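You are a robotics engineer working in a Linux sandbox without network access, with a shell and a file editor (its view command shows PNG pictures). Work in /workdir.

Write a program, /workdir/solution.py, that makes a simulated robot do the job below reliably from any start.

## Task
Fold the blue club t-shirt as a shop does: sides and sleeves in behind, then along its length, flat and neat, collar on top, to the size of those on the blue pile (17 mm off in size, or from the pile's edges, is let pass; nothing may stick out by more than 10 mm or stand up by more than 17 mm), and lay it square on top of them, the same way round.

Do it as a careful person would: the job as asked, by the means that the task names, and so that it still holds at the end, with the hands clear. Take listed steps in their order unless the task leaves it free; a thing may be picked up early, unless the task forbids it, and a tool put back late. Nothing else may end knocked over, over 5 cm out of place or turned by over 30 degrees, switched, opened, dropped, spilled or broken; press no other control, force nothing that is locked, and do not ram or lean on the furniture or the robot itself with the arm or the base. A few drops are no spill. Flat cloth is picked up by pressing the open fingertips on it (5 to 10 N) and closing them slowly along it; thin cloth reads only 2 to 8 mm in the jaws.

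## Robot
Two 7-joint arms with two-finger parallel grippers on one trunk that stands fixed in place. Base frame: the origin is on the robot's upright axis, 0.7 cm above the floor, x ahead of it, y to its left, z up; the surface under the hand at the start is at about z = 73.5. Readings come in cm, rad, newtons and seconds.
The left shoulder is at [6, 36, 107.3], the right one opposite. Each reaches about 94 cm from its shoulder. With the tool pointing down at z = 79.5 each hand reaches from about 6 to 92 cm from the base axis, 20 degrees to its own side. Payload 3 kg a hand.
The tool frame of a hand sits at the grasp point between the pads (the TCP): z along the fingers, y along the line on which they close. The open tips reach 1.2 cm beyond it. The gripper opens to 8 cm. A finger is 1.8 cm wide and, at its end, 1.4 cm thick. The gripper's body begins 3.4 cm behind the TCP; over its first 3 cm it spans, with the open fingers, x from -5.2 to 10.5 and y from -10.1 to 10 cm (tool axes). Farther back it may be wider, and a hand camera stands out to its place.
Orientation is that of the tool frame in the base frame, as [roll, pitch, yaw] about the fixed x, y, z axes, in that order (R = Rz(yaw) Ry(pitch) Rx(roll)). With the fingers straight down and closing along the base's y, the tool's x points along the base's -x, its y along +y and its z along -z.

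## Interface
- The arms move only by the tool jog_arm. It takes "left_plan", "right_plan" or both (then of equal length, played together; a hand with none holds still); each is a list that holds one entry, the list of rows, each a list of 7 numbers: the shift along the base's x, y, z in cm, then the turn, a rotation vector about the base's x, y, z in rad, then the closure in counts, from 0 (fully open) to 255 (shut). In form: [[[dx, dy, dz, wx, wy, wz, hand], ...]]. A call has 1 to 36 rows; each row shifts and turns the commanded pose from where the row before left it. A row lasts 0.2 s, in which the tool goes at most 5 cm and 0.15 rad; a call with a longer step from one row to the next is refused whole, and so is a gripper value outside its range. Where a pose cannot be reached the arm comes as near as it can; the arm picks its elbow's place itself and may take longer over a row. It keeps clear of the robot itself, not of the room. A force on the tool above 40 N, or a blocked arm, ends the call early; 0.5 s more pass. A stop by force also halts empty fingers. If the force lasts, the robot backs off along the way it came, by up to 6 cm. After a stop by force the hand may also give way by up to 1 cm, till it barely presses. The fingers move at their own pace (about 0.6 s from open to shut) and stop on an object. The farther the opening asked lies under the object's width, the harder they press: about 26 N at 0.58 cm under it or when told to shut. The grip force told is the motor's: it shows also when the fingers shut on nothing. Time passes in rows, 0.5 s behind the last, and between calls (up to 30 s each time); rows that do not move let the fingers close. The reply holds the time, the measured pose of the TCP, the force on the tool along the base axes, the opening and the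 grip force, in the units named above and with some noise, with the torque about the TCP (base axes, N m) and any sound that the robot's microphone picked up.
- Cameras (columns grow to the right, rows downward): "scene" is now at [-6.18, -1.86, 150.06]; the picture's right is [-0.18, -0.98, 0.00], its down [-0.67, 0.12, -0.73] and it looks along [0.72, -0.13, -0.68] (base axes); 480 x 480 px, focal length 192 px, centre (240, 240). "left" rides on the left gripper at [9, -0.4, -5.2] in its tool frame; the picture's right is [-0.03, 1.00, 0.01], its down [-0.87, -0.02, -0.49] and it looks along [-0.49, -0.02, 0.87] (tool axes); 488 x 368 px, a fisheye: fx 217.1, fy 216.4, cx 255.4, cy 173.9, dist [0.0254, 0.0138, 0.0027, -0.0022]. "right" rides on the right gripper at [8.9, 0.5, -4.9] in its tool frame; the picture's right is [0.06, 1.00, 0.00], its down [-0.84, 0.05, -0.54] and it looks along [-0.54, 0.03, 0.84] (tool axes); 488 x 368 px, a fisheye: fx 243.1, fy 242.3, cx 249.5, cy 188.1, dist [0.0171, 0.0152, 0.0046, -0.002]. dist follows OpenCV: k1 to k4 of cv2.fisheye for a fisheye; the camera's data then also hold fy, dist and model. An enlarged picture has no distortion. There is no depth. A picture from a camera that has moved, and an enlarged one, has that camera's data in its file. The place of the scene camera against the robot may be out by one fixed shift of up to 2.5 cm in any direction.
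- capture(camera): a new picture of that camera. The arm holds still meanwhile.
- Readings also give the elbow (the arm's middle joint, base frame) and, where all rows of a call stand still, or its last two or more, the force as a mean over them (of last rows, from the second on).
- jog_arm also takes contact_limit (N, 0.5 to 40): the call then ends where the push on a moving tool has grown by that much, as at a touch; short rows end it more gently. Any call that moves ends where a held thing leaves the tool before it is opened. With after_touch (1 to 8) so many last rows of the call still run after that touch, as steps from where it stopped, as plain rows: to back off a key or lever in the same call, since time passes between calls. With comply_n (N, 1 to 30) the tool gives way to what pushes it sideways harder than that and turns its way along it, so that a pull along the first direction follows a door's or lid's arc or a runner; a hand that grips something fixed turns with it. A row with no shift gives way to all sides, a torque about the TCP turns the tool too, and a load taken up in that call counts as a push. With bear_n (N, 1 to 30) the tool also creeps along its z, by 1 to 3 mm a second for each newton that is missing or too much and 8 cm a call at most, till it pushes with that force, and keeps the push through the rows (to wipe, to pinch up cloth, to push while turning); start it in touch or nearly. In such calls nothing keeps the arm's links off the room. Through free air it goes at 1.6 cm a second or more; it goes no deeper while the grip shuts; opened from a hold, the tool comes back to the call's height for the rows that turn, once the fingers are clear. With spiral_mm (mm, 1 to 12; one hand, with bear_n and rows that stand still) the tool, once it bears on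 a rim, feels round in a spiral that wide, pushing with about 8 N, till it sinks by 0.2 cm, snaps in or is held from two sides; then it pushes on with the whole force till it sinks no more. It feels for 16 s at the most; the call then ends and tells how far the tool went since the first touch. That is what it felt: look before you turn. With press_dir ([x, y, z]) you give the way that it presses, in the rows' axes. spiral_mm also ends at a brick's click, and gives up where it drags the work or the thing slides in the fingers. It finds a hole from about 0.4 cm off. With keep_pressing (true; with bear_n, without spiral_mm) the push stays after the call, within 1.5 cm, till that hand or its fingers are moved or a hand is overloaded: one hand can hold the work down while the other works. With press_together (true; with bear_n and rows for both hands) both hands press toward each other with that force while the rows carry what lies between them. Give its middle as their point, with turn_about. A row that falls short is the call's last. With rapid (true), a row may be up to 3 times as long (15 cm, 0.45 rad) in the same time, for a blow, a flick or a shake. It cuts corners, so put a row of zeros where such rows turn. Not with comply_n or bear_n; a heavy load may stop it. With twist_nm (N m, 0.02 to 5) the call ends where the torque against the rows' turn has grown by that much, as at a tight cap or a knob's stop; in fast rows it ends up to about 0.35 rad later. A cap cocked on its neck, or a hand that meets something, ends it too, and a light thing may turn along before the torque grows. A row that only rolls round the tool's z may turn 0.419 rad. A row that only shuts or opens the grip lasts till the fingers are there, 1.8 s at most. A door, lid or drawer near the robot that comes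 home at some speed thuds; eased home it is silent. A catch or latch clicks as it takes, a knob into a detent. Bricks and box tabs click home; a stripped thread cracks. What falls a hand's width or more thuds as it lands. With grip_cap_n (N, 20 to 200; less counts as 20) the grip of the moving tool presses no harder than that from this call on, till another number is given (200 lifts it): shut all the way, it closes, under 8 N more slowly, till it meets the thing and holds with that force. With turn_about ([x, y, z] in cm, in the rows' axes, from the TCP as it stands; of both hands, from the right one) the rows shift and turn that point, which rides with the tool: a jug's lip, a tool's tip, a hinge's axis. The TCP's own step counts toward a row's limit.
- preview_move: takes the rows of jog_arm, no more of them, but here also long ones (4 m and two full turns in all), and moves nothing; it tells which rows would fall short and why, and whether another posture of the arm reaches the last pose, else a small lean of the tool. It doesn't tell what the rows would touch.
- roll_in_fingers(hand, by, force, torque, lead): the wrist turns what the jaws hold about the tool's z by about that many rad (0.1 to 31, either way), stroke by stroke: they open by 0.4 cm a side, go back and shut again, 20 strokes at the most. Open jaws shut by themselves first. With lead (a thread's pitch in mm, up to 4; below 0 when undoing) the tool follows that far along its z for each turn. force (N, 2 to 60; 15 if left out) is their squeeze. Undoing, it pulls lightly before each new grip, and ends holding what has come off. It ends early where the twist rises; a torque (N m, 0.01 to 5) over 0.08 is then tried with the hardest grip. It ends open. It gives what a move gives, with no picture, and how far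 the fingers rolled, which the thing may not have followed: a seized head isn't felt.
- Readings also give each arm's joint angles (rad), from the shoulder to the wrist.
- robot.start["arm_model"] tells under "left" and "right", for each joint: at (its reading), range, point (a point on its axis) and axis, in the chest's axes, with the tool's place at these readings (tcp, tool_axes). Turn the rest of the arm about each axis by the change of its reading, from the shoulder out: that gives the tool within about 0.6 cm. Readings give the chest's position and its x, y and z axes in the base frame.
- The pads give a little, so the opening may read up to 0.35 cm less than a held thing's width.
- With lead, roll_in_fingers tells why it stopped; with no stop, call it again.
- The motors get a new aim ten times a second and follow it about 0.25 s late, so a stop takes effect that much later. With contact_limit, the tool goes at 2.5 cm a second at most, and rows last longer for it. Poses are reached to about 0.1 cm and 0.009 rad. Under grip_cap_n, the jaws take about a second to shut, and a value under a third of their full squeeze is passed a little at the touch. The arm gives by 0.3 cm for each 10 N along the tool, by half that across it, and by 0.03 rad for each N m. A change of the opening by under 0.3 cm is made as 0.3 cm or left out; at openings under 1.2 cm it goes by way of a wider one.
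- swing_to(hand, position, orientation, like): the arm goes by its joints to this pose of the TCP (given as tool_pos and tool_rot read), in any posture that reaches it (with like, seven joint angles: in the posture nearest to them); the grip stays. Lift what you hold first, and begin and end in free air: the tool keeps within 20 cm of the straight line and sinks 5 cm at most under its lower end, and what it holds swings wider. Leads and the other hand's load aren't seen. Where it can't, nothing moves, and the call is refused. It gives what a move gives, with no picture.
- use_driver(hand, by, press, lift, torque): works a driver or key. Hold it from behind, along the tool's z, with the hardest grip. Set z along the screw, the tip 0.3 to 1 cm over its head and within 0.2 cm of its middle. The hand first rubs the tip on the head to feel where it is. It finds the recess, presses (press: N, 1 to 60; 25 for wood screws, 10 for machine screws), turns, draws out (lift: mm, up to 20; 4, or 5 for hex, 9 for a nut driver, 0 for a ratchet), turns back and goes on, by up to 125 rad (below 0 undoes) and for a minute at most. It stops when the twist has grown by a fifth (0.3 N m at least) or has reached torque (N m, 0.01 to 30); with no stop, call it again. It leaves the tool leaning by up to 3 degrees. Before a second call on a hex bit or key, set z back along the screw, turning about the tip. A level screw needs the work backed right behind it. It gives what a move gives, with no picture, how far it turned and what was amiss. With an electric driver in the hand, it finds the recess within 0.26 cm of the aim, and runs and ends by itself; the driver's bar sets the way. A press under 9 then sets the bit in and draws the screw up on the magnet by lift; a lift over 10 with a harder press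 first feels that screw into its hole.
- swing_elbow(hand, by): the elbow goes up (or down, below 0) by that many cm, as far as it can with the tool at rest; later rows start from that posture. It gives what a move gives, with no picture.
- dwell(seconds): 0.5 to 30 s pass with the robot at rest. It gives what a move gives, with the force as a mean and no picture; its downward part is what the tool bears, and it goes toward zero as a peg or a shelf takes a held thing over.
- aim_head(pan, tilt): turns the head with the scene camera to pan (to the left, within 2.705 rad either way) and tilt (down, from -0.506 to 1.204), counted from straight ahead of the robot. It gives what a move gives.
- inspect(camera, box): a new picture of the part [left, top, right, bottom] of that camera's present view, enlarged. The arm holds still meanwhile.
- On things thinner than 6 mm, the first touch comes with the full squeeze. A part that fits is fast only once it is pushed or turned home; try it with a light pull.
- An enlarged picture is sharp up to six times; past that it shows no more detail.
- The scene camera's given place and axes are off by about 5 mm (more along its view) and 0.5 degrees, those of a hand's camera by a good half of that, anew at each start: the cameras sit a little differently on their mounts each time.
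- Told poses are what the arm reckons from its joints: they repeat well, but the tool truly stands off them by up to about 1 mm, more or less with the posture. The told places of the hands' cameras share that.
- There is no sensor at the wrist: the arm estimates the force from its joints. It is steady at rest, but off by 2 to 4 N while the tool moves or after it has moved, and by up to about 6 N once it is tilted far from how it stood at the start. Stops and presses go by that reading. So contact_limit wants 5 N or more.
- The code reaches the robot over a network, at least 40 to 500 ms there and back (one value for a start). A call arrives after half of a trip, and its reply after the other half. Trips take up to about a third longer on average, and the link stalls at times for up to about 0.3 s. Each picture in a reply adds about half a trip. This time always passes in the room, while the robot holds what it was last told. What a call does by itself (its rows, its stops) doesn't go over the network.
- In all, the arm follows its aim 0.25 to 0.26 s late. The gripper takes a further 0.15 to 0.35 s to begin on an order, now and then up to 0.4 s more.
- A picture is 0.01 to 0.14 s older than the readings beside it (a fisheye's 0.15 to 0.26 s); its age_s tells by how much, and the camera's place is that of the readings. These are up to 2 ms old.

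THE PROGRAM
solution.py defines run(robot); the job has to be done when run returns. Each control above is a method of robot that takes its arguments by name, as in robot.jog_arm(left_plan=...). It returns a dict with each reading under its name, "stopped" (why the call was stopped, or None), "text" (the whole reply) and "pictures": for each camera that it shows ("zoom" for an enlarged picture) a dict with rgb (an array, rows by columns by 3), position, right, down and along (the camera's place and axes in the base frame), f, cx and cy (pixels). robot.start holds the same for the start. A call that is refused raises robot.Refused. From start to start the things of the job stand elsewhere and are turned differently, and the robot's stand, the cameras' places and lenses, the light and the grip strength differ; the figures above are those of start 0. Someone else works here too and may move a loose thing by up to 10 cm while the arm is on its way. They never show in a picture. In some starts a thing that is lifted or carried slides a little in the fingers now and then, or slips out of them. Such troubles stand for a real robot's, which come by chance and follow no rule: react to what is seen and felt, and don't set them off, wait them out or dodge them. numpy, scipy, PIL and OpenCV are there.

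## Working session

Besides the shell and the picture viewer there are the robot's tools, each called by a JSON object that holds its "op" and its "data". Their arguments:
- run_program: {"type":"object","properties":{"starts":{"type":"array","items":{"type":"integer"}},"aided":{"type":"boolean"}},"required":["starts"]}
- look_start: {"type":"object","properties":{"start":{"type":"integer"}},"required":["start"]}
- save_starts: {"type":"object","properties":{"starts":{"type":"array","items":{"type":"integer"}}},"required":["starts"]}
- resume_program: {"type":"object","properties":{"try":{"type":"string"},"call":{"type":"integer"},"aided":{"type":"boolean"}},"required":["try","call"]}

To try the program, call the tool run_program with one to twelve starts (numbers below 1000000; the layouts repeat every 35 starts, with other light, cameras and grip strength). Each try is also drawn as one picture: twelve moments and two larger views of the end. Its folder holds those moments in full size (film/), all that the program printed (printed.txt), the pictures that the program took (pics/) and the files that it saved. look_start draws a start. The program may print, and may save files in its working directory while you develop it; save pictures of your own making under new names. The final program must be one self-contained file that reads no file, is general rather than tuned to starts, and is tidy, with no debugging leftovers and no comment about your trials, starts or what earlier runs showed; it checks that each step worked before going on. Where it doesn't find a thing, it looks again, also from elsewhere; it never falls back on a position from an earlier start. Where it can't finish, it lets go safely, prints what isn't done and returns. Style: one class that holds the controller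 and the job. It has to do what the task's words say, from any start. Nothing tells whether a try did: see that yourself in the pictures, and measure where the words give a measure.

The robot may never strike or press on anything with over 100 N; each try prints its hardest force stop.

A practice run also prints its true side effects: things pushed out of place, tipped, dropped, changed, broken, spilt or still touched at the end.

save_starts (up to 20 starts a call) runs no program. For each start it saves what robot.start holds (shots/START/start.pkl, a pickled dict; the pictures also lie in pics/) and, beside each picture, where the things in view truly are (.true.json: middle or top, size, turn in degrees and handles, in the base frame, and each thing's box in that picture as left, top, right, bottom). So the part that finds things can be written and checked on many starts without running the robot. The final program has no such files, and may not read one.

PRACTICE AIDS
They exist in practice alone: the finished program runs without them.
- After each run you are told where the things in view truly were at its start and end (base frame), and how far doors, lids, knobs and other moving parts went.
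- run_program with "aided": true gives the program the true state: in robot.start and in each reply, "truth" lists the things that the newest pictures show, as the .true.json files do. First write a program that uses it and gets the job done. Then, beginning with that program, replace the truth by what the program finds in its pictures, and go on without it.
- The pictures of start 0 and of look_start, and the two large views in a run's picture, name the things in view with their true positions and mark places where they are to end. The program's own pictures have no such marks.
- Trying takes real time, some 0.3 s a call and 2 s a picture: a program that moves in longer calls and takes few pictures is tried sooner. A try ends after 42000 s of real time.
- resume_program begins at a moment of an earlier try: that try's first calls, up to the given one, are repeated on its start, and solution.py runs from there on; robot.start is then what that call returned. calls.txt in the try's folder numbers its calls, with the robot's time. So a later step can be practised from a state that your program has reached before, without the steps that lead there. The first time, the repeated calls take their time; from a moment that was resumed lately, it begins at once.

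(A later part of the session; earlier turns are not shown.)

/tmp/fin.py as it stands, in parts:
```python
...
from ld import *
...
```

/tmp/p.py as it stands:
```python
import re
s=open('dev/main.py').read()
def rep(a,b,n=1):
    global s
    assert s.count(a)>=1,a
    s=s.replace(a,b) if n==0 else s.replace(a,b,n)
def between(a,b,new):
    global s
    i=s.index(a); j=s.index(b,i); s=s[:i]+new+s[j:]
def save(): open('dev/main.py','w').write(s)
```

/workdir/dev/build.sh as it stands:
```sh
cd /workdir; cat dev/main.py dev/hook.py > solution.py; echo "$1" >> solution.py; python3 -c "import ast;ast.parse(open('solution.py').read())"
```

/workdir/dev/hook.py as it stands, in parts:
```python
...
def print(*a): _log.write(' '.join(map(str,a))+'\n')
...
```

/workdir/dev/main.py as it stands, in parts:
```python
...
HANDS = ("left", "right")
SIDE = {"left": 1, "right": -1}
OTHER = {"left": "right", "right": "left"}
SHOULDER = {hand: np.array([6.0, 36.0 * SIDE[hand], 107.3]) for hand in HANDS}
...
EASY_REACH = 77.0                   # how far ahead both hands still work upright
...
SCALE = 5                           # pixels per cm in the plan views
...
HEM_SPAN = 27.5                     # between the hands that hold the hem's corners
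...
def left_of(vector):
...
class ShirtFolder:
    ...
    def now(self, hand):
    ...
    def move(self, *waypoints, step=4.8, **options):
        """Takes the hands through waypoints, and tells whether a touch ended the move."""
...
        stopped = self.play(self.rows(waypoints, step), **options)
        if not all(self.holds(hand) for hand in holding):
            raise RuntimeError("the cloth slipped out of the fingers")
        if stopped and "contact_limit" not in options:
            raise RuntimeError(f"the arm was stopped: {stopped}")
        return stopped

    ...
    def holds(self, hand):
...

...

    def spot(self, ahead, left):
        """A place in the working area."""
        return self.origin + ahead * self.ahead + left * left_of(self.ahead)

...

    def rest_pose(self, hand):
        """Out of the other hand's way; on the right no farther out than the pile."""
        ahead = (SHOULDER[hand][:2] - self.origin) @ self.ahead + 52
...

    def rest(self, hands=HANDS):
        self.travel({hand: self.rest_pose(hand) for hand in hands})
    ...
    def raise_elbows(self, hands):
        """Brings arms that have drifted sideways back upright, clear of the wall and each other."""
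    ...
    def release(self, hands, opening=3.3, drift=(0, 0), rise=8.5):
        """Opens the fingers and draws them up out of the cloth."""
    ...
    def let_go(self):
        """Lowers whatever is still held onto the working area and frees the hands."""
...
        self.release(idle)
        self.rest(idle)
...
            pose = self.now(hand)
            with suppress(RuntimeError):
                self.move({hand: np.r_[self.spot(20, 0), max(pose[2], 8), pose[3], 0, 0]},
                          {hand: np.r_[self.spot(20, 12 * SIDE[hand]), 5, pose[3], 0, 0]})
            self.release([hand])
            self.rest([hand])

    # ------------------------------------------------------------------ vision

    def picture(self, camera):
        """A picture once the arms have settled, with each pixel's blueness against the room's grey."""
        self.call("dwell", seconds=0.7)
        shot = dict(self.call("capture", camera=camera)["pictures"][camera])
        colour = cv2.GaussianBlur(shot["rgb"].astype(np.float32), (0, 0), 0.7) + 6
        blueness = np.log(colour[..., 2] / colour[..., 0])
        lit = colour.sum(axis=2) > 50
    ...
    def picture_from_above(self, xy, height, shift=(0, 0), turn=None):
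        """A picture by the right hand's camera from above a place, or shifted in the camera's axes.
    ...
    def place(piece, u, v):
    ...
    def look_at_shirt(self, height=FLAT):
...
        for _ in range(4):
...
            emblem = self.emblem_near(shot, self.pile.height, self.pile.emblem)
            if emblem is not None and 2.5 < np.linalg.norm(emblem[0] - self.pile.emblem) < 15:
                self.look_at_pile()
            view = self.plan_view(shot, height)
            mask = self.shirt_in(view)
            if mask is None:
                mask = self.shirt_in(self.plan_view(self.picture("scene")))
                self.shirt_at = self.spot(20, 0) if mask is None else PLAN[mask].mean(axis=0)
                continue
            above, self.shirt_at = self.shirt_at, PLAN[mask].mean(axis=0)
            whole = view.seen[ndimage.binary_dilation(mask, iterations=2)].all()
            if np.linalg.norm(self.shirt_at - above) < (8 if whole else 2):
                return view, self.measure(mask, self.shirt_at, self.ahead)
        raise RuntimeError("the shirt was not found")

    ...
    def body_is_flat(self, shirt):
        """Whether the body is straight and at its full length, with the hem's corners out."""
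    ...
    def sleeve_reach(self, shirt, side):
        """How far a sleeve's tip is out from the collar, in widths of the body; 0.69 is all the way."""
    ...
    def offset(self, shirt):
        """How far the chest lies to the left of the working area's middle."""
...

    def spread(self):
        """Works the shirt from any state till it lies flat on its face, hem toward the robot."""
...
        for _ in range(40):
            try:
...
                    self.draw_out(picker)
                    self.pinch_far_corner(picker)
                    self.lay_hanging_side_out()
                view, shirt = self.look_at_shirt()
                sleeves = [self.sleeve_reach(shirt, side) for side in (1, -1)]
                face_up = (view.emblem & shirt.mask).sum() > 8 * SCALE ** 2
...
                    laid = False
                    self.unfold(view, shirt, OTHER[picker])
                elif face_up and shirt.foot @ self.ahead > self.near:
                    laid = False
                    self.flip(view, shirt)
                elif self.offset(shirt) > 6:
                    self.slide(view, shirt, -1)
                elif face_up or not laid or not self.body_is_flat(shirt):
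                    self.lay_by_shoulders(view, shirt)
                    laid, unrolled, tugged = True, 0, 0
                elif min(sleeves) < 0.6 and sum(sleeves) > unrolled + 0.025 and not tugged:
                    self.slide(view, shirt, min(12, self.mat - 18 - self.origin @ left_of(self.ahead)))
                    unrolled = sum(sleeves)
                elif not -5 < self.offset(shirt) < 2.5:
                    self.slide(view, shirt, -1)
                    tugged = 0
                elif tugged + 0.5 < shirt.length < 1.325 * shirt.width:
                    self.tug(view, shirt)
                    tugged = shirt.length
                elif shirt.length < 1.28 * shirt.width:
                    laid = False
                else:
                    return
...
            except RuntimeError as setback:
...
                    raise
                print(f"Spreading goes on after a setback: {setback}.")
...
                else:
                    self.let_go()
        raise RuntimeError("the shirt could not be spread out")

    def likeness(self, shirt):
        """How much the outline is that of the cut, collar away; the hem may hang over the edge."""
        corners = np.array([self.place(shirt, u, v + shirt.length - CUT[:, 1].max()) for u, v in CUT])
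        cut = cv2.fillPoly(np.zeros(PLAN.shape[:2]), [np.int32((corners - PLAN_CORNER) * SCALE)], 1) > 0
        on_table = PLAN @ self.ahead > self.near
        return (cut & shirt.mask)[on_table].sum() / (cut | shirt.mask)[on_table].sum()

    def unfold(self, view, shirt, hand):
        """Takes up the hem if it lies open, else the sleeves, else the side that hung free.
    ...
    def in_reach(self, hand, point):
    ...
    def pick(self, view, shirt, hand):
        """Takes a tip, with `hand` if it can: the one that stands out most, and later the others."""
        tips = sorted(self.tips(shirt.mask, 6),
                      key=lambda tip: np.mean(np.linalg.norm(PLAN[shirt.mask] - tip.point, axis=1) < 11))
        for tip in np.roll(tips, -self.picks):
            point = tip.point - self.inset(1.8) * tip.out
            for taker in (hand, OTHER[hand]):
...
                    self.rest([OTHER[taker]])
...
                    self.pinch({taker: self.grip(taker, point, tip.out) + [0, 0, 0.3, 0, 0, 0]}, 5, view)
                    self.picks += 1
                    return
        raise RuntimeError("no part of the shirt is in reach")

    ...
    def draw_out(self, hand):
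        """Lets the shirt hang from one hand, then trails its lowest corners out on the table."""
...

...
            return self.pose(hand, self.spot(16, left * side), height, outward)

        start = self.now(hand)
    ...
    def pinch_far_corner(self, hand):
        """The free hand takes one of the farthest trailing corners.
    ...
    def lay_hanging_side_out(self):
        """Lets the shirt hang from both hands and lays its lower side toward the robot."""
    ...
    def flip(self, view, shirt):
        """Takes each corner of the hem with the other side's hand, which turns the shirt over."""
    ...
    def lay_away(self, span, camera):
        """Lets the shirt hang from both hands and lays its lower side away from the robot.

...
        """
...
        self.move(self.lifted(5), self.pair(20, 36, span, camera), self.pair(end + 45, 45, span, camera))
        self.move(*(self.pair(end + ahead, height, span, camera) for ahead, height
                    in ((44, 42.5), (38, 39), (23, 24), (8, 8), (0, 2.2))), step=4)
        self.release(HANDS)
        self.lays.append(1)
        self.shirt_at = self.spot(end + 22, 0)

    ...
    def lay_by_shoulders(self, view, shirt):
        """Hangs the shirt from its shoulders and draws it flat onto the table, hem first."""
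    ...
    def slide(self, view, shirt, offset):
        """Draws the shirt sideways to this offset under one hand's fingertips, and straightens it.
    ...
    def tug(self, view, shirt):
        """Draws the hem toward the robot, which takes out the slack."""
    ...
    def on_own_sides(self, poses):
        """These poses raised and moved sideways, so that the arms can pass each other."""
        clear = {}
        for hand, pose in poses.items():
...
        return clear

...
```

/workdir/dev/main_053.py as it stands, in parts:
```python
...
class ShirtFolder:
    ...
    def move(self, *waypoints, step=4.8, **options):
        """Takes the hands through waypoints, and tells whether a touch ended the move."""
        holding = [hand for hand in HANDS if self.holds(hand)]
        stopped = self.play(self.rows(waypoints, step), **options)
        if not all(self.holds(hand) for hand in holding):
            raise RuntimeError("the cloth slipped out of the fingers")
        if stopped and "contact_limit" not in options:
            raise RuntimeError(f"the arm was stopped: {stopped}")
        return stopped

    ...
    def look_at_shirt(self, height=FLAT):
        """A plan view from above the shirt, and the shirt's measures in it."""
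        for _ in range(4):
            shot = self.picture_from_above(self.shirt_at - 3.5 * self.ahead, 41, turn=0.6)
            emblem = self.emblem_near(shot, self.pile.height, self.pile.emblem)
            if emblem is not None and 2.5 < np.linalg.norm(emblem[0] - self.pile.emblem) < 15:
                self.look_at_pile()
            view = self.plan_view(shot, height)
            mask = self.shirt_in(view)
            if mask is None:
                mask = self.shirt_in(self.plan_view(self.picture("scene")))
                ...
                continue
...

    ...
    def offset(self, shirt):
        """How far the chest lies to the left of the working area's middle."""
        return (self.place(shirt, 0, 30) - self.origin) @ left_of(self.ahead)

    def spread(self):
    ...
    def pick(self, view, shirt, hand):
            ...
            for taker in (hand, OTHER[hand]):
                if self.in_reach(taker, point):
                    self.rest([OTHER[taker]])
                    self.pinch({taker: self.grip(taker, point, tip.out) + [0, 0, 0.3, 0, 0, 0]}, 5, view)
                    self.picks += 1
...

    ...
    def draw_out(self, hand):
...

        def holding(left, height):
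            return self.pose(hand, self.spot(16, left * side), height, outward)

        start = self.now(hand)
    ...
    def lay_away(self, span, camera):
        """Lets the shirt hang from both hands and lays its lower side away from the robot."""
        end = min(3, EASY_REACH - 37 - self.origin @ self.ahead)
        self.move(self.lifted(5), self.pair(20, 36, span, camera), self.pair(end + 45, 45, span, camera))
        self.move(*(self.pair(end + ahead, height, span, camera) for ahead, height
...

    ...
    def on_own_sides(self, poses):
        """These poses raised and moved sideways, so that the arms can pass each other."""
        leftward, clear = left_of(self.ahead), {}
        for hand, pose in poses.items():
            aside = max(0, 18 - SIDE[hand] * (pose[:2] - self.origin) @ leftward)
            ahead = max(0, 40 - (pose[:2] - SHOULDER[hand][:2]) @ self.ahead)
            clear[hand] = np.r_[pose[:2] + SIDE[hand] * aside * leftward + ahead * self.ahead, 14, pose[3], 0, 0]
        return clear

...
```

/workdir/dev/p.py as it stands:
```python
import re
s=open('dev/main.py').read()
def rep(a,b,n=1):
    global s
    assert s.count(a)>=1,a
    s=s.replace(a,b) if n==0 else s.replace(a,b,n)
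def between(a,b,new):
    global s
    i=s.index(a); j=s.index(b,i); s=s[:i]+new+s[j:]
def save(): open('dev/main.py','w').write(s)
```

```bash
cd /workdir && cp dev/main.py dev/main_053.py && python3 - <<'E'
exec(open('dev/p.py').read())
# 1 overhang only for a hem
rep('''        """Lets the shirt hang from both hands and lays its lower side away from the robot."""
        end = min(3, EASY_REACH - 37 - self.origin @ self.ahead)
''','''        """Lets the shirt hang from both hands and lays its lower side away from the robot.

        The hem, known by its width, may end up over the table's edge to keep the shoulders in reach.
        """
        end = min(3, EASY_REACH - 37 - self.origin @ self.ahead) if abs(span - HEM_SPAN) < 3.5 else 3
''')
# 2 own side
rep('''                if self.in_reach(taker, point):
                    self.rest([OTHER[taker]])
''','''                if self.in_reach(taker, point) and SIDE[taker] * self.leftward(point) > -12:
                    self.rest([OTHER[taker]])
                    self.raise_elbows([taker])
''')
rep('''    def rest_pose(self, hand):
        """Out of the other hand's way; on the right no farther out than the pile."""
        leftward = left_of(self.ahead)
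        ahead = (SHOULDER[hand][:2] - self.origin) @ self.ahead + 52
        side = 36 if hand == "left" else max(-36, (self.pile.centre - self.origin) @ leftward + 3)
        return self.pose(hand, self.spot(ahead, side), 30, SIDE[hand] * leftward)
''','''    def leftward(self, point):
        """How far a point lies to the left of the working area's middle."""
        return (point - self.origin) @ left_of(self.ahead)

    def rest_pose(self, hand):
        """Out of the other hand's way; on the right no farther out than the pile."""
        ahead = (SHOULDER[hand][:2] - self.origin) @ self.ahead + 52
        side = 36 if hand == "left" else max(-36, self.leftward(self.pile.centre) + 3)
        return self.pose(hand, self.spot(ahead, side), 30, SIDE[hand] * left_of(self.ahead))
''')
rep('''        return (self.place(shirt, 0, 30) - self.origin) @ left_of(self.ahead)
''','''        return self.leftward(self.place(shirt, 0, 30))
''')
rep('''        leftward, clear = left_of(self.ahead), {}
        for hand, pose in poses.items():
            aside = max(0, 18 - SIDE[hand] * (pose[:2] - self.origin) @ leftward)
            ahead = max(0, 40 - (pose[:2] - SHOULDER[hand][:2]) @ self.ahead)
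            clear[hand] = np.r_[pose[:2] + SIDE[hand] * aside * leftward + ahead * self.ahead, 14, pose[3], 0, 0]
''','''        clear = {}
        for hand, pose in poses.items():
            aside = max(0, 18 - SIDE[hand] * self.leftward(pose[:2])) * SIDE[hand] * left_of(self.ahead)
            ahead = max(0, 40 - (pose[:2] - SHOULDER[hand][:2]) @ self.ahead) * self.ahead
            clear[hand] = np.r_[pose[:2] + aside + ahead, 14, pose[3], 0, 0]
''')
rep('''        """A plan view from above the shirt, and the shirt's measures in it."""
        for _ in range(4):
            shot = self.picture_from_above(self.shirt_at - 3.5 * self.ahead, 41, turn=0.6)
''','''        """A plan view from above the shirt, clear of the left arm, and the shirt's measures in it."""
        for _ in range(4):
            aside = max(0, self.leftward(self.shirt_at) - 7) * left_of(self.ahead)
            shot = self.picture_from_above(self.shirt_at - 3.5 * self.ahead - aside, 41, turn=0.6)
''')
between('    def spread(self):','    def likeness(','''    def spread(self):
        """Works the shirt from any state till it lies flat on its face, hem toward the robot."""
        picker, laid, unrolled, tugged, setbacks = "left", False, 0, 0, 0
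        for _ in range(40):
            try:
                if self.holding():
                    picker, laid, self.lays = self.holding()[-1], False, []
                    self.draw_out(picker)
                    self.pinch_far_corner(picker)
                    self.lay_hanging_side_out()
                view, shirt = self.look_at_shirt()
                sleeves = [self.sleeve_reach(shirt, side) for side in (1, -1)]
                face_up = (view.emblem & shirt.mask).sum() > 8 * SCALE ** 2
                if self.likeness(shirt) < (0.74 if laid or self.lays[-2:] == [1, 1] else 0.82):
                    laid = False
                    self.unfold(view, shirt, OTHER[picker])
                elif face_up and shirt.foot @ self.ahead > self.near:
                    laid = False
                    self.flip(view, shirt)
                elif self.offset(shirt) > 6:
                    self.slide(view, shirt, -1)
                elif face_up or not laid or not self.body_is_flat(shirt):
                    self.lay_by_shoulders(view, shirt)
                    laid, unrolled, tugged = True, 0, 0
                elif min(sleeves) < 0.6 and sum(sleeves) > unrolled + 0.025 and not tugged:
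                    self.slide(view, shirt, min(12, self.mat - 18 - self.origin @ left_of(self.ahead)))
                    unrolled = sum(sleeves)
                elif not -5 < self.offset(shirt) < 2.5:
                    self.slide(view, shirt, -1)
                    tugged = 0
                elif tugged + 0.5 < shirt.length < 1.325 * shirt.width:
                    self.tug(view, shirt)
                    tugged = shirt.length
                elif shirt.length < 1.28 * shirt.width:
                    laid = False
                else:
                    return
                setbacks = 0
            except RuntimeError as setback:
                setbacks += 1
                if setbacks > 5:
                    raise
                print(f"Spreading goes on after a setback: {setback}.")
                if setbacks % 2:
                    self.release([hand for hand in HANDS if hand not in self.holding()[-1:]])
                else:
                    self.let_go()
        raise RuntimeError("the shirt could not be spread out")

''')
rep('''    def spot(self, ahead, left):''','''    def holding(self):
        return [hand for hand in HANDS if self.holds(hand)]

    def spot(self, ahead, left):''')
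rep('''        holding = [hand for hand in HANDS if self.holds(hand)]
        stopped = self.play''','''        holding = self.holding()
        stopped = self.play''')
between('''        holding = [hand for hand in HANDS if self.holds(hand)]
        idle =''','''    # ------------------------------------------------------------------ vision''','''        holder = self.holding()[-1:]
        idle = [hand for hand in HANDS if hand not in holder]
        self.release(idle)
        self.rest(idle)
        for hand in holder:
            pose = self.now(hand)
            with suppress(RuntimeError):
                self.move({hand: np.r_[self.spot(20, 0), max(pose[2], 8), pose[3], 0, 0]},
                          {hand: np.r_[self.spot(20, 12 * SIDE[hand]), 5, pose[3], 0, 0]})
            self.release([hand])
            self.rest([hand])

''')
rep('''        def holding(left, height):
            return self.pose(hand, self.spot(16, left * side), height, outward)
''','''        def hanging(left, height):
            return self.pose(hand, self.spot(16, left * side), height, outward)
''')
for a in ('-12, 54','-5, 48','10, 37','30, 22'): rep('holding(%s)'%a,'hanging(%s)'%a)
save()
E
grep -n "holding" dev/main.py; python3 -m pyflakes dev/main.py 2>&1 | head
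```

```text
204:        holding = self.holding()
206:        if not all(self.holds(hand) for hand in holding):
239:    def holding(self):
333:        holder = self.holding()[-1:]
739:                if self.holding():
740:                    picker, laid, self.lays = self.holding()[-1], False, []
778:                    self.release([hand for hand in HANDS if hand not in self.holding()[-1:]])
python3.13: No module named pyflakes
```

```bash
cd /workdir && sh dev/build.sh "Dev.REAL=7000" && tail -3 solution.py
```

```text
    d=Dev(robot); go(d,d.run)
def uv(p,x): x=np.asarray(x)[...,:2]-p.foot; return np.stack([x@left_of(p.axis),x@p.axis],-1)
Dev.REAL=7000
```

{"op": "run_program", "data": {"starts": [130,131,132,133,134,135,136,137,138,139,140,142]}}

```text
start 130: the program ran to its end; ended at 416 s after 234 calls; force stops 0; side effects: none; picture: runs/054_start130/film.png
truly, at the start (base frame, cm): blue club t-shirt middle [68.4, 0.4, 76.0], its own corners (two of the hem, then the upper outer ends) [[70.3, 0.1, 73.6], [66.0, 5.2, 73.6], [63.2, 8.3, 74.0], [76.1, -5.7, 73.5]], the middle of its top edge [66.4, 11.7, 73.6], 24% lying open; folded club t-shirt middle [71.6, -34.6, 76.4]; folded club t-shirt middle [70.8, -34.6, 74.4]; red spare spool middle [65.5, 48.4, 75.4], turned -66.0 degrees; pink leader spool middle [74.0, 47.0, 75.4], turned -38.0 degrees; blue washer tub middle [54.4, 49.3, 75.5], turned -115.0 degrees
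truly, at the end (base frame, cm): blue club t-shirt middle [70.8, -33.6, 77.6], its own corners (two of the hem, then the upper outer ends) [[79.5, -38.4, 77.8], [75.5, -42.4, 77.8], [75.2, -32.0, 77.6], [67.5, -38.0, 78.3]], the middle of its top edge [78.3, -42.7, 77.8], 28% lying open; blue washer tub middle [54.4, 49.3, 75.5], turned -115.0 degrees; red spare spool middle [65.5, 48.4, 75.4], turned -66.0 degrees; folded club t-shirt middle [71.5, -34.5, 75.8]; pink leader spool middle [74.0, 47.0, 75.4], turned -38.0 degrees; folded club t-shirt middle [70.8, -34.6, 74.2]; purple wax stick middle [67.0, 60.7, 76.3], turned -48.0 degrees; orange bearing carton middle [51.9, 60.7, 75.6], turned -120.0 degrees; yellow grease jar middle [58.1, 64.0, 75.5], turned -87.0 degrees; amber oil dropper middle [74.7, 62.2, 77.7], turned -116.0 degrees; green cleaner bottle middle [85.7, 55.0, 78.1], turned -56.0 degrees; white swab tube middle [85.0, 61.1, 77.1], turned -73.0 degrees

start 131: the program ran to its end; ended at 651 s after 301 calls; force stops 0; side effects: none; picture: runs/054_start131/film.png
truly, at the start (base frame, cm): blue club t-shirt middle [56.1, -16.8, 76.6], its own corners (two of the hem, then the upper outer ends) [[57.3, -18.2, 74.2], [57.2, -11.6, 74.2], [57.1, -7.3, 74.6], [58.2, -26.4, 74.1]], the middle of its top edge [61.7, -6.8, 74.2], 24% lying open; pink leader spool middle [70.9, 27.8, 76.0], turned -60.0 degrees; white swab tube middle [72.7, 34.9, 77.7], turned -123.0 degrees; green cleaner bottle middle [80.2, 33.6, 78.7], turned -117.0 degrees; amber oil dropper middle [69.6, 39.1, 78.3], turned -124.0 degrees; folded club t-shirt middle [46.3, -44.2, 77.0]; red spare spool middle [58.8, 40.0, 76.0], turned -50.0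 degrees; folded club t-shirt middle [45.6, -44.8, 75.0]; purple wax stick middle [64.8, 43.3, 76.9], turned -139.0 degrees; blue washer tub middle [46.4, 36.2, 76.1], turned -122.0 degrees; orange bearing carton middle [51.6, 41.9, 76.2], turned -58.0 degrees; yellow grease jar middle [59.5, 46.5, 76.1], turned -115.0 degrees
truly, at the end (base frame, cm): blue club t-shirt middle [44.0, -44.1, 78.1], its own corners (two of the hem, then the upper outer ends) [[53.8, -44.0, 77.8], [52.6, -46.8, 77.7], [47.3, -39.6, 78.0], [44.6, -49.2, 78.6]], the middle of its top edge [56.1, -45.9, 78.4], 28% lying open; folded club t-shirt middle [45.9, -44.3, 76.4]; red spare spool middle [58.8, 40.0, 76.0], turned -50.0 degrees; white swab tube middle [72.7, 34.9, 77.7], turned -123.0 degrees; amber oil dropper middle [69.6, 39.1, 78.3], turned -124.0 degrees; pink leader spool middle [70.9, 27.8, 76.0], turned -60.0 degrees; blue washer tub middle [46.4, 36.2, 76.1], turned -122.0 degrees; orange bearing carton middle [51.6, 41.9, 76.2], turned -58.0 degrees; purple wax stick middle [64.8, 43.3, 76.9], turned -139.0 degrees; folded club t-shirt middle [45.5, -44.8, 74.8]; yellow grease jar middle [59.5, 46.5, 76.1], turned -115.0 degrees; green cleaner bottle middle [80.2, 33.6, 78.7], turned -117.0 degrees

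start 132: the program ran to its end; ended at 696 s after 359 calls; force stops 0; side effects: none; picture: runs/054_start132/film.png
truly, at the start (base frame, cm): blue club t-shirt middle [54.8, 15.2, 75.9], its own corners (two of the hem, then the upper outer ends) [[56.6, 14.8, 73.5], [52.4, 19.9, 73.5], [49.7, 23.2, 73.9], [62.4, 8.9, 73.4]], the middle of its top edge [53.0, 26.5, 73.5], 24% lying open; folded club t-shirt middle [69.2, -18.7, 76.3]; folded club t-shirt middle [69.1, -19.5, 74.3]; red spare spool middle [38.0, 49.6, 75.2], turned -137.0 degrees; pink leader spool middle [46.9, 53.1, 75.2], turned -106.0 degrees; blue washer tub middle [33.2, 56.5, 75.3], turned -53.0 degrees; green cleaner bottle middle [59.1, 59.5, 77.9], turned -21.0 degrees; amber oil dropper middle [48.5, 61.7, 77.5], turned -86.0 degrees; purple wax stick middle [42.8, 65.3, 76.1], turned -100.0 degrees
truly, at the end (base frame, cm): blue club t-shirt middle [67.2, -19.1, 77.4], its own corners (two of the hem, then the upper outer ends) [[71.0, -11.9, 77.5], [76.3, -16.0, 76.8], [67.4, -18.7, 77.4], [70.8, -15.5, 77.3]], the middle of its top edge [76.3, -12.0, 77.3], 27% lying open; green cleaner bottle middle [59.1, 59.5, 77.9], turned -21.0 degrees; amber oil dropper middle [48.5, 61.7, 77.5], turned -86.0 degrees; white swab tube middle [58.0, 69.2, 76.9], turned -56.0 degrees; pink leader spool middle [46.9, 53.1, 75.2], turned -106.0 degrees; purple wax stick middle [42.8, 65.3, 76.1], turned -100.0 degrees; folded club t-shirt middle [69.0, -18.8, 75.6]; folded club t-shirt middle [69.1, -19.5, 74.1]; red spare spool middle [38.0, 49.6, 75.2], turned -137.0 degrees; yellow grease jar middle [37.1, 65.3, 75.3], turned -95.0 degrees; blue washer tub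 middle [33.2, 56.5, 75.3], turned -53.0 degrees; orange bearing carton middle [29.2, 65.7, 75.4], turned -68.0 degrees

start 133: the program ran to its end; ended at 483 s after 256 calls; force stops 0; side effects: none; picture: runs/054_start133/film.png
truly, at the start (base frame, cm): blue club t-shirt middle [59.6, 6.2, 76.4], its own corners (two of the hem, then the upper outer ends) [[61.2, 5.3, 73.9], [58.6, 11.4, 73.9], [56.8, 15.3, 74.3], [65.2, -1.9, 73.9]], the middle of its top edge [60.9, 17.6, 73.9], 23% lying open; folded club t-shirt middle [68.6, -28.5, 76.8]; folded club t-shirt middle [68.4, -29.2, 74.8]; green cleaner bottle middle [66.8, 46.7, 78.4], turned -25.0 degrees; pink leader spool middle [56.6, 46.1, 75.7], turned -119.0 degrees; red spare spool middle [48.8, 44.2, 75.7], turned -54.0 degrees; amber oil dropper middle [58.4, 54.8, 78.0], turned -129.0 degrees; blue washer tub middle [39.6, 46.8, 75.8], turned -71.0 degrees; white swab tube middle [63.4, 56.6, 77.4], turned -140.0 degrees; purple wax stick middle [48.2, 57.8, 76.6], turned -49.0 degrees; orange bearing carton middle [35.2, 52.8, 75.9], turned -86.0 degrees; yellow grease jar middle [42.1, 58.3, 75.8], turned -82.0 degrees
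truly, at the end (base frame, cm): blue club t-shirt middle [67.5, -29.4, 78.1], its own corners (two of the hem, then the upper outer ends) [[76.0, -24.4, 78.0], [74.6, -28.8, 77.5], [68.8, -26.4, 77.7], [70.9, -30.3, 78.9]], the middle of its top edge [79.1, -23.9, 78.0], 31% lying open; green cleaner bottle middle [66.8, 46.7, 78.4], turned -25.0 degrees; amber oil dropper middle [58.4, 54.8, 78.0], turned -129.0 degrees; pink leader spool middle [56.6, 46.1, 75.7], turned -119.0 degrees; white swab tube middle [63.4, 56.6, 77.4], turned -140.0 degrees; red spare spool middle [48.8, 44.2, 75.7], turned -54.0 degrees; folded club t-shirt middle [68.5, -28.6, 76.3]; purple wax stick middle [48.2, 57.8, 76.6], turned -49.0 degrees; folded club t-shirt middle [68.3, -29.3, 74.6]; blue washer tub middle [39.6, 46.8, 75.8], turned -71.0 degrees; yellow grease jar middle [42.1, 58.3, 75.8], turned -82.0 degrees; orange bearing carton middle [35.2, 52.8, 75.9], turned -86.0 degrees

start 134: the program ran to its end; ended at 541 s after 319 calls; force stops 0; side effects: none; picture: runs/054_start134/film.png
truly, at the start (base frame, cm): blue club t-shirt middle [61.7, -9.0, 77.0], its own corners (two of the hem, then the upper outer ends) [[62.8, -10.5, 74.5], [63.1, -3.8, 74.5], [63.2, 0.4, 74.9], [63.2, -18.7, 74.5]], the middle of its top edge [67.9, 0.7, 74.5], 24% lying open; folded club t-shirt middle [60.6, -35.3, 77.4]; folded club t-shirt middle [59.8, -35.6, 75.4]; red spare spool middle [58.2, 38.8, 76.3], turned -57.0 degrees; blue washer tub middle [53.0, 44.5, 76.4], turned -61.0 degrees
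truly, at the end (base frame, cm): blue club t-shirt middle [58.8, -34.7, 78.5], its own corners (two of the hem, then the upper outer ends) [[68.0, -37.2, 78.1], [65.1, -40.2, 78.1], [63.8, -32.5, 78.9], [59.0, -39.9, 78.6]], the middle of its top edge [69.6, -40.1, 78.5], 29% lying open; folded club t-shirt middle [60.4, -35.2, 76.7]; red spare spool middle [58.2, 38.8, 76.3], turned -57.0 degrees; blue washer tub middle [53.0, 44.5, 76.4], turned -61.0 degrees; purple wax stick middle [62.7, 51.6, 77.2], turned -49.0 degrees; folded club t-shirt middle [59.8, -35.6, 75.1]; pink leader spool middle [69.1, 47.5, 76.3], turned -71.0 degrees; amber oil dropper middle [67.3, 54.3, 78.6], turned -109.0 degrees; yellow grease jar middle [51.8, 52.0, 76.4], turned -102.0 degrees; white swab tube middle [74.7, 52.1, 78.0], turned -74.0 degrees; green cleaner bottle middle [78.9, 45.3, 79.0], turned -138.0 degrees; orange bearing carton middle [48.2, 57.3, 76.5], turned -82.0 degrees

start 135: the program ran to its end; ended at 449 s after 235 calls; force stops 0; side effects: none; picture: runs/054_start135/film.png
truly, at the start (base frame, cm): blue club t-shirt middle [71.4, -7.8, 76.4], its own corners (two of the hem, then the upper outer ends) [[73.0, -8.9, 73.9], [71.0, -2.5, 73.9], [69.6, 1.5, 74.3], [76.3, -16.4, 73.9]], the middle of its top edge [73.9, 3.4, 74.0], 24% lying open; blue washer tub middle [54.5, 41.1, 75.8], turned -115.0 degrees; red spare spool middle [63.1, 41.4, 75.7], turned -86.0 degrees; pink leader spool middle [73.9, 39.3, 75.7], turned -64.0 degrees; green cleaner bottle middle [84.1, 38.4, 78.4], turned -49.0 degrees; folded club t-shirt middle [71.2, -39.5, 76.8]; orange bearing carton middle [54.0, 50.5, 75.9], turned -97.0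 degrees; purple wax stick middle [68.7, 51.0, 76.6], turned -122.0 degrees; folded club t-shirt middle [70.7, -40.1, 74.8]
truly, at the end (base frame, cm): blue club t-shirt middle [68.3, -39.0, 78.0], its own corners (two of the hem, then the upper outer ends) [[78.5, -36.4, 78.1], [78.3, -42.1, 78.5], [71.5, -35.9, 77.8], [70.2, -43.3, 78.0]], the middle of its top edge [79.7, -41.1, 78.3], 28% lying open; blue washer tub middle [54.5, 41.1, 75.8], turned -115.0 degrees; red spare spool middle [63.1, 41.4, 75.7], turned -86.0 degrees; folded club t-shirt middle [71.0, -39.4, 76.2]; orange bearing carton middle [54.0, 50.5, 75.9], turned -97.0 degrees; folded club t-shirt middle [70.6, -40.1, 74.6]; pink leader spool middle [73.9, 39.3, 75.7], turned -64.0 degrees; purple wax stick middle [68.7, 51.0, 76.6], turned -122.0 degrees; yellow grease jar middle [62.0, 56.0, 75.8], turned -66.0 degrees; amber oil dropper middle [72.3, 55.3, 78.0], turned -136.0 degrees; green cleaner bottle middle [84.1, 38.4, 78.4], turned -49.0 degrees; white swab tube middle [81.8, 47.9, 77.4], turned -144.0 degrees

start 136: the program ran to its end; ended at 484 s after 279 calls; force stops 0; side effects: none; picture: runs/054_start136/film.png
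truly, at the start (base frame, cm): blue club t-shirt middle [71.3, -5.1, 76.9], its own corners (two of the hem, then the upper outer ends) [[73.1, -5.6, 74.4], [69.3, -0.1, 74.5], [66.9, 3.3, 74.9], [78.3, -12.0, 74.4]], the middle of its top edge [70.5, 6.4, 74.5], 24% lying open; folded club t-shirt middle [59.8, -44.6, 77.3]; blue washer tub middle [61.6, 36.0, 76.3], turned -78.0 degrees; folded club t-shirt middle [60.1, -45.3, 75.3]; red spare spool middle [66.6, 41.1, 76.2], turned -61.0 degrees; pink leader spool middle [80.8, 34.4, 76.2], turned -126.0 degrees; amber oil dropper middle [79.9, 41.1, 78.5], turned -111.0 degrees; orange bearing carton middle [60.6, 48.8, 76.4], turned -127.0 degrees; purple wax stick middle [75.4, 46.5, 77.1], turned -93.0 degrees
truly, at the end (base frame, cm): blue club t-shirt middle [59.0, -46.8, 78.6], its own corners (two of the hem, then the upper outer ends) [[58.6, -38.2, 78.0], [60.8, -38.9, 78.2], [59.7, -46.6, 77.9], [60.4, -45.4, 79.2]], the middle of its top edge [62.9, -34.4, 78.6], 28% lying open; blue washer tub middle [61.6, 36.0, 76.3], turned -78.0 degrees; folded club t-shirt middle [59.7, -44.8, 76.8]; red spare spool middle [66.6, 41.1, 76.2], turned -61.0 degrees; folded club t-shirt middle [60.1, -45.4, 75.1]; orange bearing carton middle [60.6, 48.8, 76.4], turned -127.0 degrees; yellow grease jar middle [69.5, 49.8, 76.3], turned -149.0 degrees; purple wax stick middle [75.4, 46.5, 77.1], turned -93.0 degrees; amber oil dropper middle [79.9, 41.1, 78.5], turned -111.0 degrees; pink leader spool middle [80.8, 34.4, 76.2], turned -126.0 degrees; green cleaner bottle middle [91.1, 33.2, 78.9], turned -95.0 degrees; white swab tube middle [94.6, 42.7, 77.9], turned -99.0 degrees

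start 137: the program ran to its end; ended at 629 s after 321 calls; force stops 0; side effects: none; picture: runs/054_start137/film.png
truly, at the start (base frame, cm): blue club t-shirt middle [44.8, 15.0, 76.6], its own corners (two of the hem, then the upper outer ends) [[46.7, 15.2, 74.1], [41.1, 18.8, 74.1], [37.5, 21.0, 74.5], [54.0, 11.4, 74.1]], the middle of its top edge [39.6, 25.2, 74.1], 24% lying open; folded club t-shirt middle [59.9, -25.5, 77.0]; folded club t-shirt middle [59.6, -26.3, 75.0]; green cleaner bottle middle [57.2, 61.0, 78.6], turned -48.0 degrees; pink leader spool middle [49.6, 64.9, 75.9], turned -109.0 degrees; white swab tube middle [54.5, 70.1, 77.6], turned -79.0 degrees; red spare spool middle [34.2, 59.3, 75.9], turned -46.0 degrees; purple wax stick middle [41.9, 67.8, 76.8], turned -119.0 degrees; amber oil dropper middle [47.2, 71.6, 78.2], turned -53.0 degrees
truly, at the end (base frame, cm): blue club t-shirt middle [58.1, -26.1, 78.1], its own corners (two of the hem, then the upper outer ends) [[64.7, -20.3, 77.7], [66.2, -23.0, 78.1], [57.5, -24.8, 77.6], [64.2, -24.8, 78.4]], the middle of its top edge [69.6, -22.3, 78.2], 28% lying open; folded club t-shirt middle [59.7, -25.6, 76.4]; green cleaner bottle middle [57.2, 61.0, 78.6], turned -48.0 degrees; folded club t-shirt middle [59.5, -26.3, 74.8]; pink leader spool middle [49.6, 64.9, 75.9], turned -109.0 degrees; white swab tube middle [54.5, 70.1, 77.6], turned -79.0 degrees; amber oil dropper middle [47.2, 71.6, 78.2], turned -53.0 degrees; purple wax stick middle [41.9, 67.8, 76.8], turned -119.0 degrees; red spare spool middle [34.2, 59.3, 75.9], turned -46.0 degrees; yellow grease jar middle [35.7, 69.2, 76.0], turned -109.0 degrees

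start 138: the program ran to its end; ended at 1368 s after 665 calls; force stops 1, the hardest at 41 N; side effects: club tee is still touched; picture: runs/054_start138/film.png
truly, at the start (base frame, cm): blue club t-shirt middle [57.6, 6.7, 76.5], its own corners (two of the hem, then the upper outer ends) [[59.4, 6.0, 74.1], [56.3, 11.8, 74.1], [54.2, 15.5, 74.5], [63.9, -0.9, 74.0]], the middle of its top edge [58.1, 18.2, 74.1], 24% lying open; folded club t-shirt middle [53.3, -40.9, 76.9]; folded club t-shirt middle [53.0, -41.7, 74.9]; pink leader spool middle [48.8, 43.1, 75.8], turned -71.0 degrees; red spare spool middle [40.2, 44.3, 75.8], turned -41.0 degrees; blue washer tub middle [34.3, 41.6, 75.9], turned -99.0 degrees
truly, at the end (base frame, cm): blue club t-shirt middle [64.7, -1.1, 74.5], its own corners (two of the hem, then the upper outer ends) [[48.8, -23.5, 74.1], [39.1, 6.6, 75.1], [67.6, 13.5, 74.1], [74.9, -10.5, 74.8]], the middle of its top edge [79.2, 4.6, 74.1], 80% lying open; pink leader spool middle [48.8, 43.1, 75.8], turned -71.0 degrees; folded club t-shirt middle [53.3, -40.9, 76.9]; folded club t-shirt middle [53.0, -41.7, 74.9]; green cleaner bottle middle [54.4, 54.7, 78.5], turned -36.0 degrees; red spare spool middle [40.2, 44.3, 75.8], turned -41.0 degrees

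start 139: the program ran to its end; ended at 533 s after 280 calls; force stops 0; side effects: none; picture: runs/054_start139/film.png
truly, at the start (base frame, cm): blue club t-shirt middle [72.1, 6.8, 76.4], its own corners (two of the hem, then the upper outer ends) [[73.8, 5.8, 73.9], [71.5, 12.1, 74.0], [70.0, 16.0, 74.4], [77.3, -1.6, 73.9]], the middle of its top edge [74.2, 18.1, 74.0], 24% lying open; red spare spool middle [49.8, 44.3, 75.7], turned -98.0 degrees; pink leader spool middle [55.0, 49.2, 75.7], turned -78.0 degrees; blue washer tub middle [38.8, 43.2, 75.8], turned -72.0 degrees; folded club t-shirt middle [73.1, -34.5, 76.8]; green cleaner bottle middle [62.1, 55.6, 78.4], turned -86.0 degrees; yellow grease jar middle [47.7, 53.7, 75.8], turned -45.0 degrees; purple wax stick middle [52.5, 57.3, 76.6], turned -80.0 degrees; folded club t-shirt middle [72.7, -35.3, 74.8]; orange bearing carton middle [36.7, 54.9, 75.9], turned -88.0 degrees; amber oil dropper middle [60.7, 62.4, 78.0], turned -102.0 degrees; white swab tube middle [70.4, 61.8, 77.4], turned -79.0 degrees
truly, at the end (base frame, cm): blue club t-shirt middle [71.5, -35.7, 78.0], its own corners (two of the hem, then the upper outer ends) [[79.4, -30.1, 78.0], [81.3, -35.3, 78.0], [73.6, -31.4, 78.1], [75.0, -37.9, 78.6]], the middle of its top edge [83.2, -31.6, 78.1], 28% lying open; red spare spool middle [49.8, 44.3, 75.7], turned -98.0 degrees; pink leader spool middle [55.0, 49.2, 75.7], turned -78.0 degrees; folded club t-shirt middle [72.8, -34.6, 76.2]; green cleaner bottle middle [62.1, 55.6, 78.4], turned -86.0 degrees; folded club t-shirt middle [72.6, -35.3, 74.6]; purple wax stick middle [52.5, 57.3, 76.6], turned -80.0 degrees; yellow grease jar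 middle [47.7, 53.7, 75.8], turned -45.0 degrees; blue washer tub middle [38.8, 43.2, 75.8], turned -72.0 degrees; amber oil dropper middle [60.7, 62.4, 78.0], turned -102.0 degrees; white swab tube middle [70.4, 61.8, 77.4], turned -79.0 degrees; orange bearing carton middle [36.7, 54.9, 75.9], turned -88.0 degrees

start 140: the program ran to its end; ended at 621 s after 346 calls; force stops 0; side effects: none; picture: runs/054_start140/film.png
truly, at the start (base frame, cm): blue club t-shirt middle [64.9, -3.9, 76.1], its own corners (two of the hem, then the upper outer ends) [[66.6, -4.9, 73.6], [64.1, 1.3, 73.6], [62.5, 5.2, 74.0], [70.4, -12.2, 73.6]], the middle of its top edge [66.6, 7.4, 73.6], 24% lying open; folded club t-shirt middle [67.0, -35.3, 76.5]; folded club t-shirt middle [67.6, -35.9, 74.5]; red spare spool middle [56.7, 46.0, 75.4], turned -76.0 degrees; pink leader spool middle [64.5, 49.7, 75.4], turned -142.0 degrees; blue washer tub middle [45.9, 48.4, 75.5], turned -52.0 degrees; green cleaner bottle middle [81.6, 49.6, 78.1], turned -148.0 degrees
truly, at the end (base frame, cm): blue club t-shirt middle [67.1, -37.9, 77.6], its own corners (two of the hem, then the upper outer ends) [[65.3, -28.6, 77.1], [71.5, -29.4, 77.2], [64.3, -36.0, 77.3], [67.5, -36.8, 77.6]], the middle of its top edge [69.0, -24.6, 77.8], 29% lying open; red spare spool middle [56.7, 46.0, 75.4], turned -76.0 degrees; folded club t-shirt middle [67.0, -35.6, 75.8]; pink leader spool middle [64.5, 49.7, 75.4], turned -142.0 degrees; folded club t-shirt middle [67.6, -35.9, 74.3]; blue washer tub middle [45.9, 48.4, 75.5], turned -52.0 degrees; purple wax stick middle [63.4, 57.4, 76.3], turned -141.0 degrees; orange bearing carton middle [48.3, 54.2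, 75.6], turned -121.0 degrees; yellow grease jar middle [55.5, 59.2, 75.5], turned -88.0 degrees; amber oil dropper middle [69.9, 57.5, 77.7], turned -110.0 degrees; green cleaner bottle middle [81.6, 49.6, 78.1], turned -148.0 degrees; white swab tube middle [75.9, 58.5, 77.1], turned -51.0 degrees

start 142: the program ran to its end; ended at 559 s after 300 calls; force stops 0; side effects: none; picture: runs/054_start142/film.png
truly, at the start (base frame, cm): blue club t-shirt middle [74.8, -7.4, 75.8], its own corners (two of the hem, then the upper outer ends) [[76.5, -8.2, 73.3], [73.5, -2.2, 73.3], [71.5, 1.5, 73.7], [80.9, -15.1, 73.3]], the middle of its top edge [75.5, 4.1, 73.3], 24% lying open; blue washer tub middle [50.0, 39.2, 75.2], turned -37.0 degrees; pink leader spool middle [64.7, 36.7, 75.1], turned -119.0 degrees; red spare spool middle [58.8, 41.7, 75.1], turned -89.0 degrees; orange bearing carton middle [43.1, 41.8, 75.3], turned -74.0 degrees; folded club t-shirt middle [83.6, -38.5, 76.2]; green cleaner bottle middle [74.5, 40.0, 77.8], turned -65.0 degrees; folded club t-shirt middle [82.9, -38.9, 74.2]
truly, at the end (base frame, cm): blue club t-shirt middle [82.6, -38.6, 77.4], its own corners (two of the hem, then the upper outer ends) [[92.4, -40.0, 77.9], [92.1, -42.2, 77.4], [84.3, -36.4, 76.9], [84.4, -39.6, 77.7]], the middle of its top edge [93.6, -41.8, 77.5], 26% lying open; pink leader spool middle [64.7, 36.7, 75.1], turned -119.0 degrees; red spare spool middle [58.8, 41.7, 75.1], turned -89.0 degrees; blue washer tub middle [50.0, 39.2, 75.2], turned -37.0 degrees; green cleaner bottle middle [74.5, 40.0, 77.8], turned -65.0 degrees; purple wax stick middle [56.4, 48.9, 76.0], turned -42.0 degrees; amber oil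 dropper middle [61.8, 52.3, 77.4], turned -55.0 degrees; orange bearing carton middle [43.1, 41.8, 75.3], turned -74.0 degrees; yellow grease jar middle [49.7, 49.9, 75.2], turned -79.0 degrees; white swab tube middle [68.3, 53.7, 76.8], turned -78.0 degrees; folded club t-shirt middle [83.2, -38.5, 75.5]; folded club t-shirt middle [82.8, -38.9, 74.0]
```

```bash
cd /workdir; python3 dev/brief.py 054 | cut -c1-2200; python3 dev/fin.py 4 runs/054_start*
```

```text
130:  h3.20 P D Ly AW (0 .65.57 34) SH TO (1 .49.54 43) sL (1 .50.65 42) s (1 .66.65 42) TUG (1 .66.66 43) (1 .66.66 43) FS FS FL C w1.09 SQ {R+0.2+0.5 F+0.1-0.4 C+0.3+0.5 p0.5 b 0.7} <The shirt lies folded on the pile.> go n232 t416 real2960
131:  h3.60 P D Ly AW (0 .60.50 42) SH TO (1 .50.45 43) sL (1 .51.62 42) s (1 .66.54 42) sL (1 .52.66 42) s (1 .67.65 42) TUG (1 .66.65 43) (1 .66.65 43) FS FS FL C w0.84 SQ {R+0.7+0.9 F+1.3+0.7 C-0.9-0.8 p1.1 b 0.7} tw {R+0.7+0.9 F+1.1+0.5 C-0.2-0.2 p1.0 b 0.6} tw {R+0.5+0.2 F+1.1+0.6 C-0.0-0.0 p0.5 b 0.7} <The shirt lies folded on the pile.> go n299 t649 real4055
132:  h3.60 P D Ly AW (0 .57.46 43) SH TO (1 .48.43 43) sL (1 .50.56 41) s (1 .66.54 41) sL (1 .49.66 41) s (1 .66.65 41) TUG (1 .66.66 43) (1 .67.66 43) FS >163:right hand would fall short: row 14, 15 (row 14: joint 2 at its end (1 is at the shoulder); short by 2.2 cm and 0.489 rad) >164:right hand would fall short: row 14, 15 (row 14: joint 2 at its end (1 is at the shoulder); short by 2.2 cm and 0.489 rad) >165:right hand would fall short: row 14, 15 (row 14: joint 2 at its end (1 is at the shoulder); short by 2.1 cm and 0.471 rad) >173:left hand : row 17 (row 17: joint 6 at its end (1 is at the shoulder); short by 0.4 cm and 0.0 rad) >173:the right forearm leant on something, up to 80 N >173:stopped in row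 18 (right hand): the arm was blocked; the commanded pose is now the measured one >174:the right forearm leant on something, up to 13 N <a pose was out of reach.> (0 .67.65 42) FS FS FL C w0.72 SQ {R+0.7-0.9 F-1.6-2.2 C+1.9+1.4 p1.9 b 0.7} tw {R+0.4-1.4 F+0.1+1.1 C+0.2-0.5 p1.1 b 0.7} tw {R+0.7-0.7 F+0.2+1.0 C+0.3+0.1 p1.1 b 0.8} tw {R-1.1-1.5 F+0.4+0.9 C-0.6-0.3 p1.2 b 0.9} tw {R-0.6-0.7 F+0.4+0.6 C-0.4+0.3 p0.4 b 0.7} <The shirt lies folded on the pile.> go n357 t695 real4338
133:  h3.40 P D Ly AW (1 .57.50 43) SH TO (1 .59.42 43) sL (1 .50.59 42) s (1 .62.61 42) TUG (1 .62.62 43) (1 .63.62 43) FS FS FL C w0.68 SQ {R+0.9+1.7 F+0.1-0.8 C+1.5+1.6 p1.2 b 1.0} tw {R+0.9+1.3 F+0.7-0.1 C+1.4+1.1 p0.6 b 1.1} <The shirt lies folded on the pile.> go n254 t482 real3196
134:  h3.20 P D Ly AW (0 .67.59 43) SH TO (1 .49.47 43) sL (1 .49.61 42) s (1 .67.54 42) sL (1 .49.66 42) s (1 .67.59 42) sL (1 .49.66 42) s (1 .67.66 42) TUG (1 .67.66 43) (1 .67.66 43) FS FS FL C w1.13 SQ {R+0.3+0.8 F-0.6-1.0 C+1.3+1.6 p1.3 b 0.6} tw {R+0.3+0.7 F+0.8+0.9 C+0.2+0.1 p0.6 b 0.5} <The shirt lies folded on the pile.> go n317 t540 real3478
135:  h3.30 P D Ly AW (0 .58.60 36) SH TO (1 .51.44 43) sL (1 .52.61 42) s (1 .67.60 42) TUG (1 .67.60 43) (1 .67.61 43) FS FS FL C w0.87 SQ {R+0.4+1.2 F-0.4-0.9 C+1.0+0.6 p0.7 b 0.6} <The shirt lies folded on the pile.> go n233 t448 real3138
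136:  h3.50 P D Ly AW (0 .54.54 40) SH TO (1 .46.47 43) sL (1 .46.65 42) s (1 .64.58 42) sL (1 .51.65 42) s (1 .66.59 42) TUG (1 .67.60 43) (1 .67.60 42) FS FS FL C w0.87 SQ {R-0.3+1.0 F+0.7+1.2 C+0.3+0.5 p1.2 b 1.0} tw {R-0.7+0.1 F+0.6+1.2 C+0.5+0.5 p0.5 b 0.7} <The shirt lies folded on the pile.> go n277 t484 real3336
137:  h3.90 P D Ly AW (1 .55.50 44) SH TO (1 .45.45 44) sL (1 .46.61 42) s (1 .65.52 42) sL (1 .56.65 42) s (1 .67.63 42) TUG (1 .68.64 44) (1 .68.64 43) FS FS FL C w1.06 SQ {R+0.2-0.2 F+0.3+0.5 C+0.5+0.0 p1.3 b 0.8} tw {R-0.9-1.4 F+0.4+1.0 C+0.2+0.3 p1.1 b 0.9} tw {R+0.0+0.4 F+0.4+0.7 C+0.2-0.2 p1.4 b 0.6} tw {R-0.4-0.3 F+0.4+0.9 C+0.4+0.3 p0.3 b 0.8} <The shirt lies folded on the pile.> go n319 t628 real3917
138: >10:stopped in row 24 (left hand): the force on the tool passed its limit at 41 N (the readings are from after the stop); the commande  h3.60 P D Ly AW (0 .58.56 40) SH TO (0 .48.49 41) SH TO (0 .48.47 40) SH TO (0 .53.43 40) SH TO (0 .51.46 40) SH TO (0 .51.41 40) SH TO (0 .51.38 41) SH TO (0 .51.42 42) SH TO (0 .51.41 41) SH TO (0 .52.41 41) SH TO (0 .52.42 41) SH TO (0 .52.42 40) SH TO (0 .54.41 39) SH TO (0 .54.41 40) SH TO (1 .55.41 39) sL (1 .52.49 40) s (1 .66.49 40) sL (1 .63.57 41) s (1 .67.54 39) sL (1 .64.58 41) s (1 .65.52 40) TUG (1 .65.55 42) (0 .67.57 40) FS FS FL <the folded sides do not match the pile.> go FL <the folded sides do not match the pile.> go FL <the folded sides do not match the pile.> go OFF P D Ly AW (0 .56.31 42) AW (0 .60.46 39) SH TO (0 .45.45 39) SH TO (0 .43.43 40) SH TO (0 .46.44 39) SH TO (0 .47.43 39) SH TO (0 .50.44 39) SH TO (0 .50.43 40) SH TO (0 .51.43 39) SH TO <STOP limit> n663 t1367 real7065
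139:  h3.20 P D Ly AW (1 .60.52 39) SH TO (1 .42.48 43) sL (1 .40.63 42) s (1 .66.56 41) sL (1 .64.64 41) s (1 .66.64 41) TUG (1 .66.65 43) (1 .66.65 43) FS >160:left hand would fall short: row 13 (row 13: the arm would meet the other arm; short by 1.1 cm and 0.017 rad) FS FL C w0.81 SQ {R+1.2+1.7 F+0.7+0.5 C-0.2-0.1 p1.5 b 1.0} tw {R+0.7+1.0 F+0.6+0.6 C+0.1+0.6 p0.8 b 0.8} <The shirt lies folded on the pile.> go n278 t532 real3760
140:  h3.60 P D Ly AW (0 .56.45 39) SH TO (1 .53.45 43) sL (1 .52.60 42) s (1 .64.59 42) sL (1 .58.59 42) s (1 .64.59 42) TUG (1 .64.60 43) (1 .64.60 42) FS <the pinch caught no cloth.> (1 .65.58 43) FS FS FL C w1.54 SQ {R+1.0+1.3 F+1.4+1.2 C-0.7-0.9 p1.2 b 0.7} tw {R+0.7+0.9 F+1.6+1.2 C-0.7-0.9 p1.2 b 0.6} tw {R+0.7+0.7 F+1.4+1.1 C-0.1-0.7 p0.9 b 0.7} tw {R+0.3-0.1 F+1.6+1.2 C-0.1-0.2 p0.8 b 0.7} tw {R+0.5+0.3 F+1.4+1.0 C+0.3-0.1 p0.5 b 0.7} <The shirt lies folded on the pile.> go n344 t620 real4098
142:  h3.00 P D Ly AW (0 .57.59 34) SH TO (1 .48.41 43) sL (1 .49.63 42) s (1 .66.63 42) (1 .66.63 42) FS FS FL C w1.04 SQ {R+0.8+0.4 F-0.7-1.5 C+0.8+0.3 p1.7 b 1.5} tw {R+0.7+0.2 F-0.4-0.6 C+0.6+0.6 p1.8 b 0.9} tw {R+0.4-0.1 F-0.5-0.5 C+0.5+0.5 p1.4 b 0.6} tw {R+0.4-0.1 F-0.5-0.4 C+0.5+0.5 p0.8 b 0.7} <The shirt lies folded on the pile.> go n298 t558 real3969
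```

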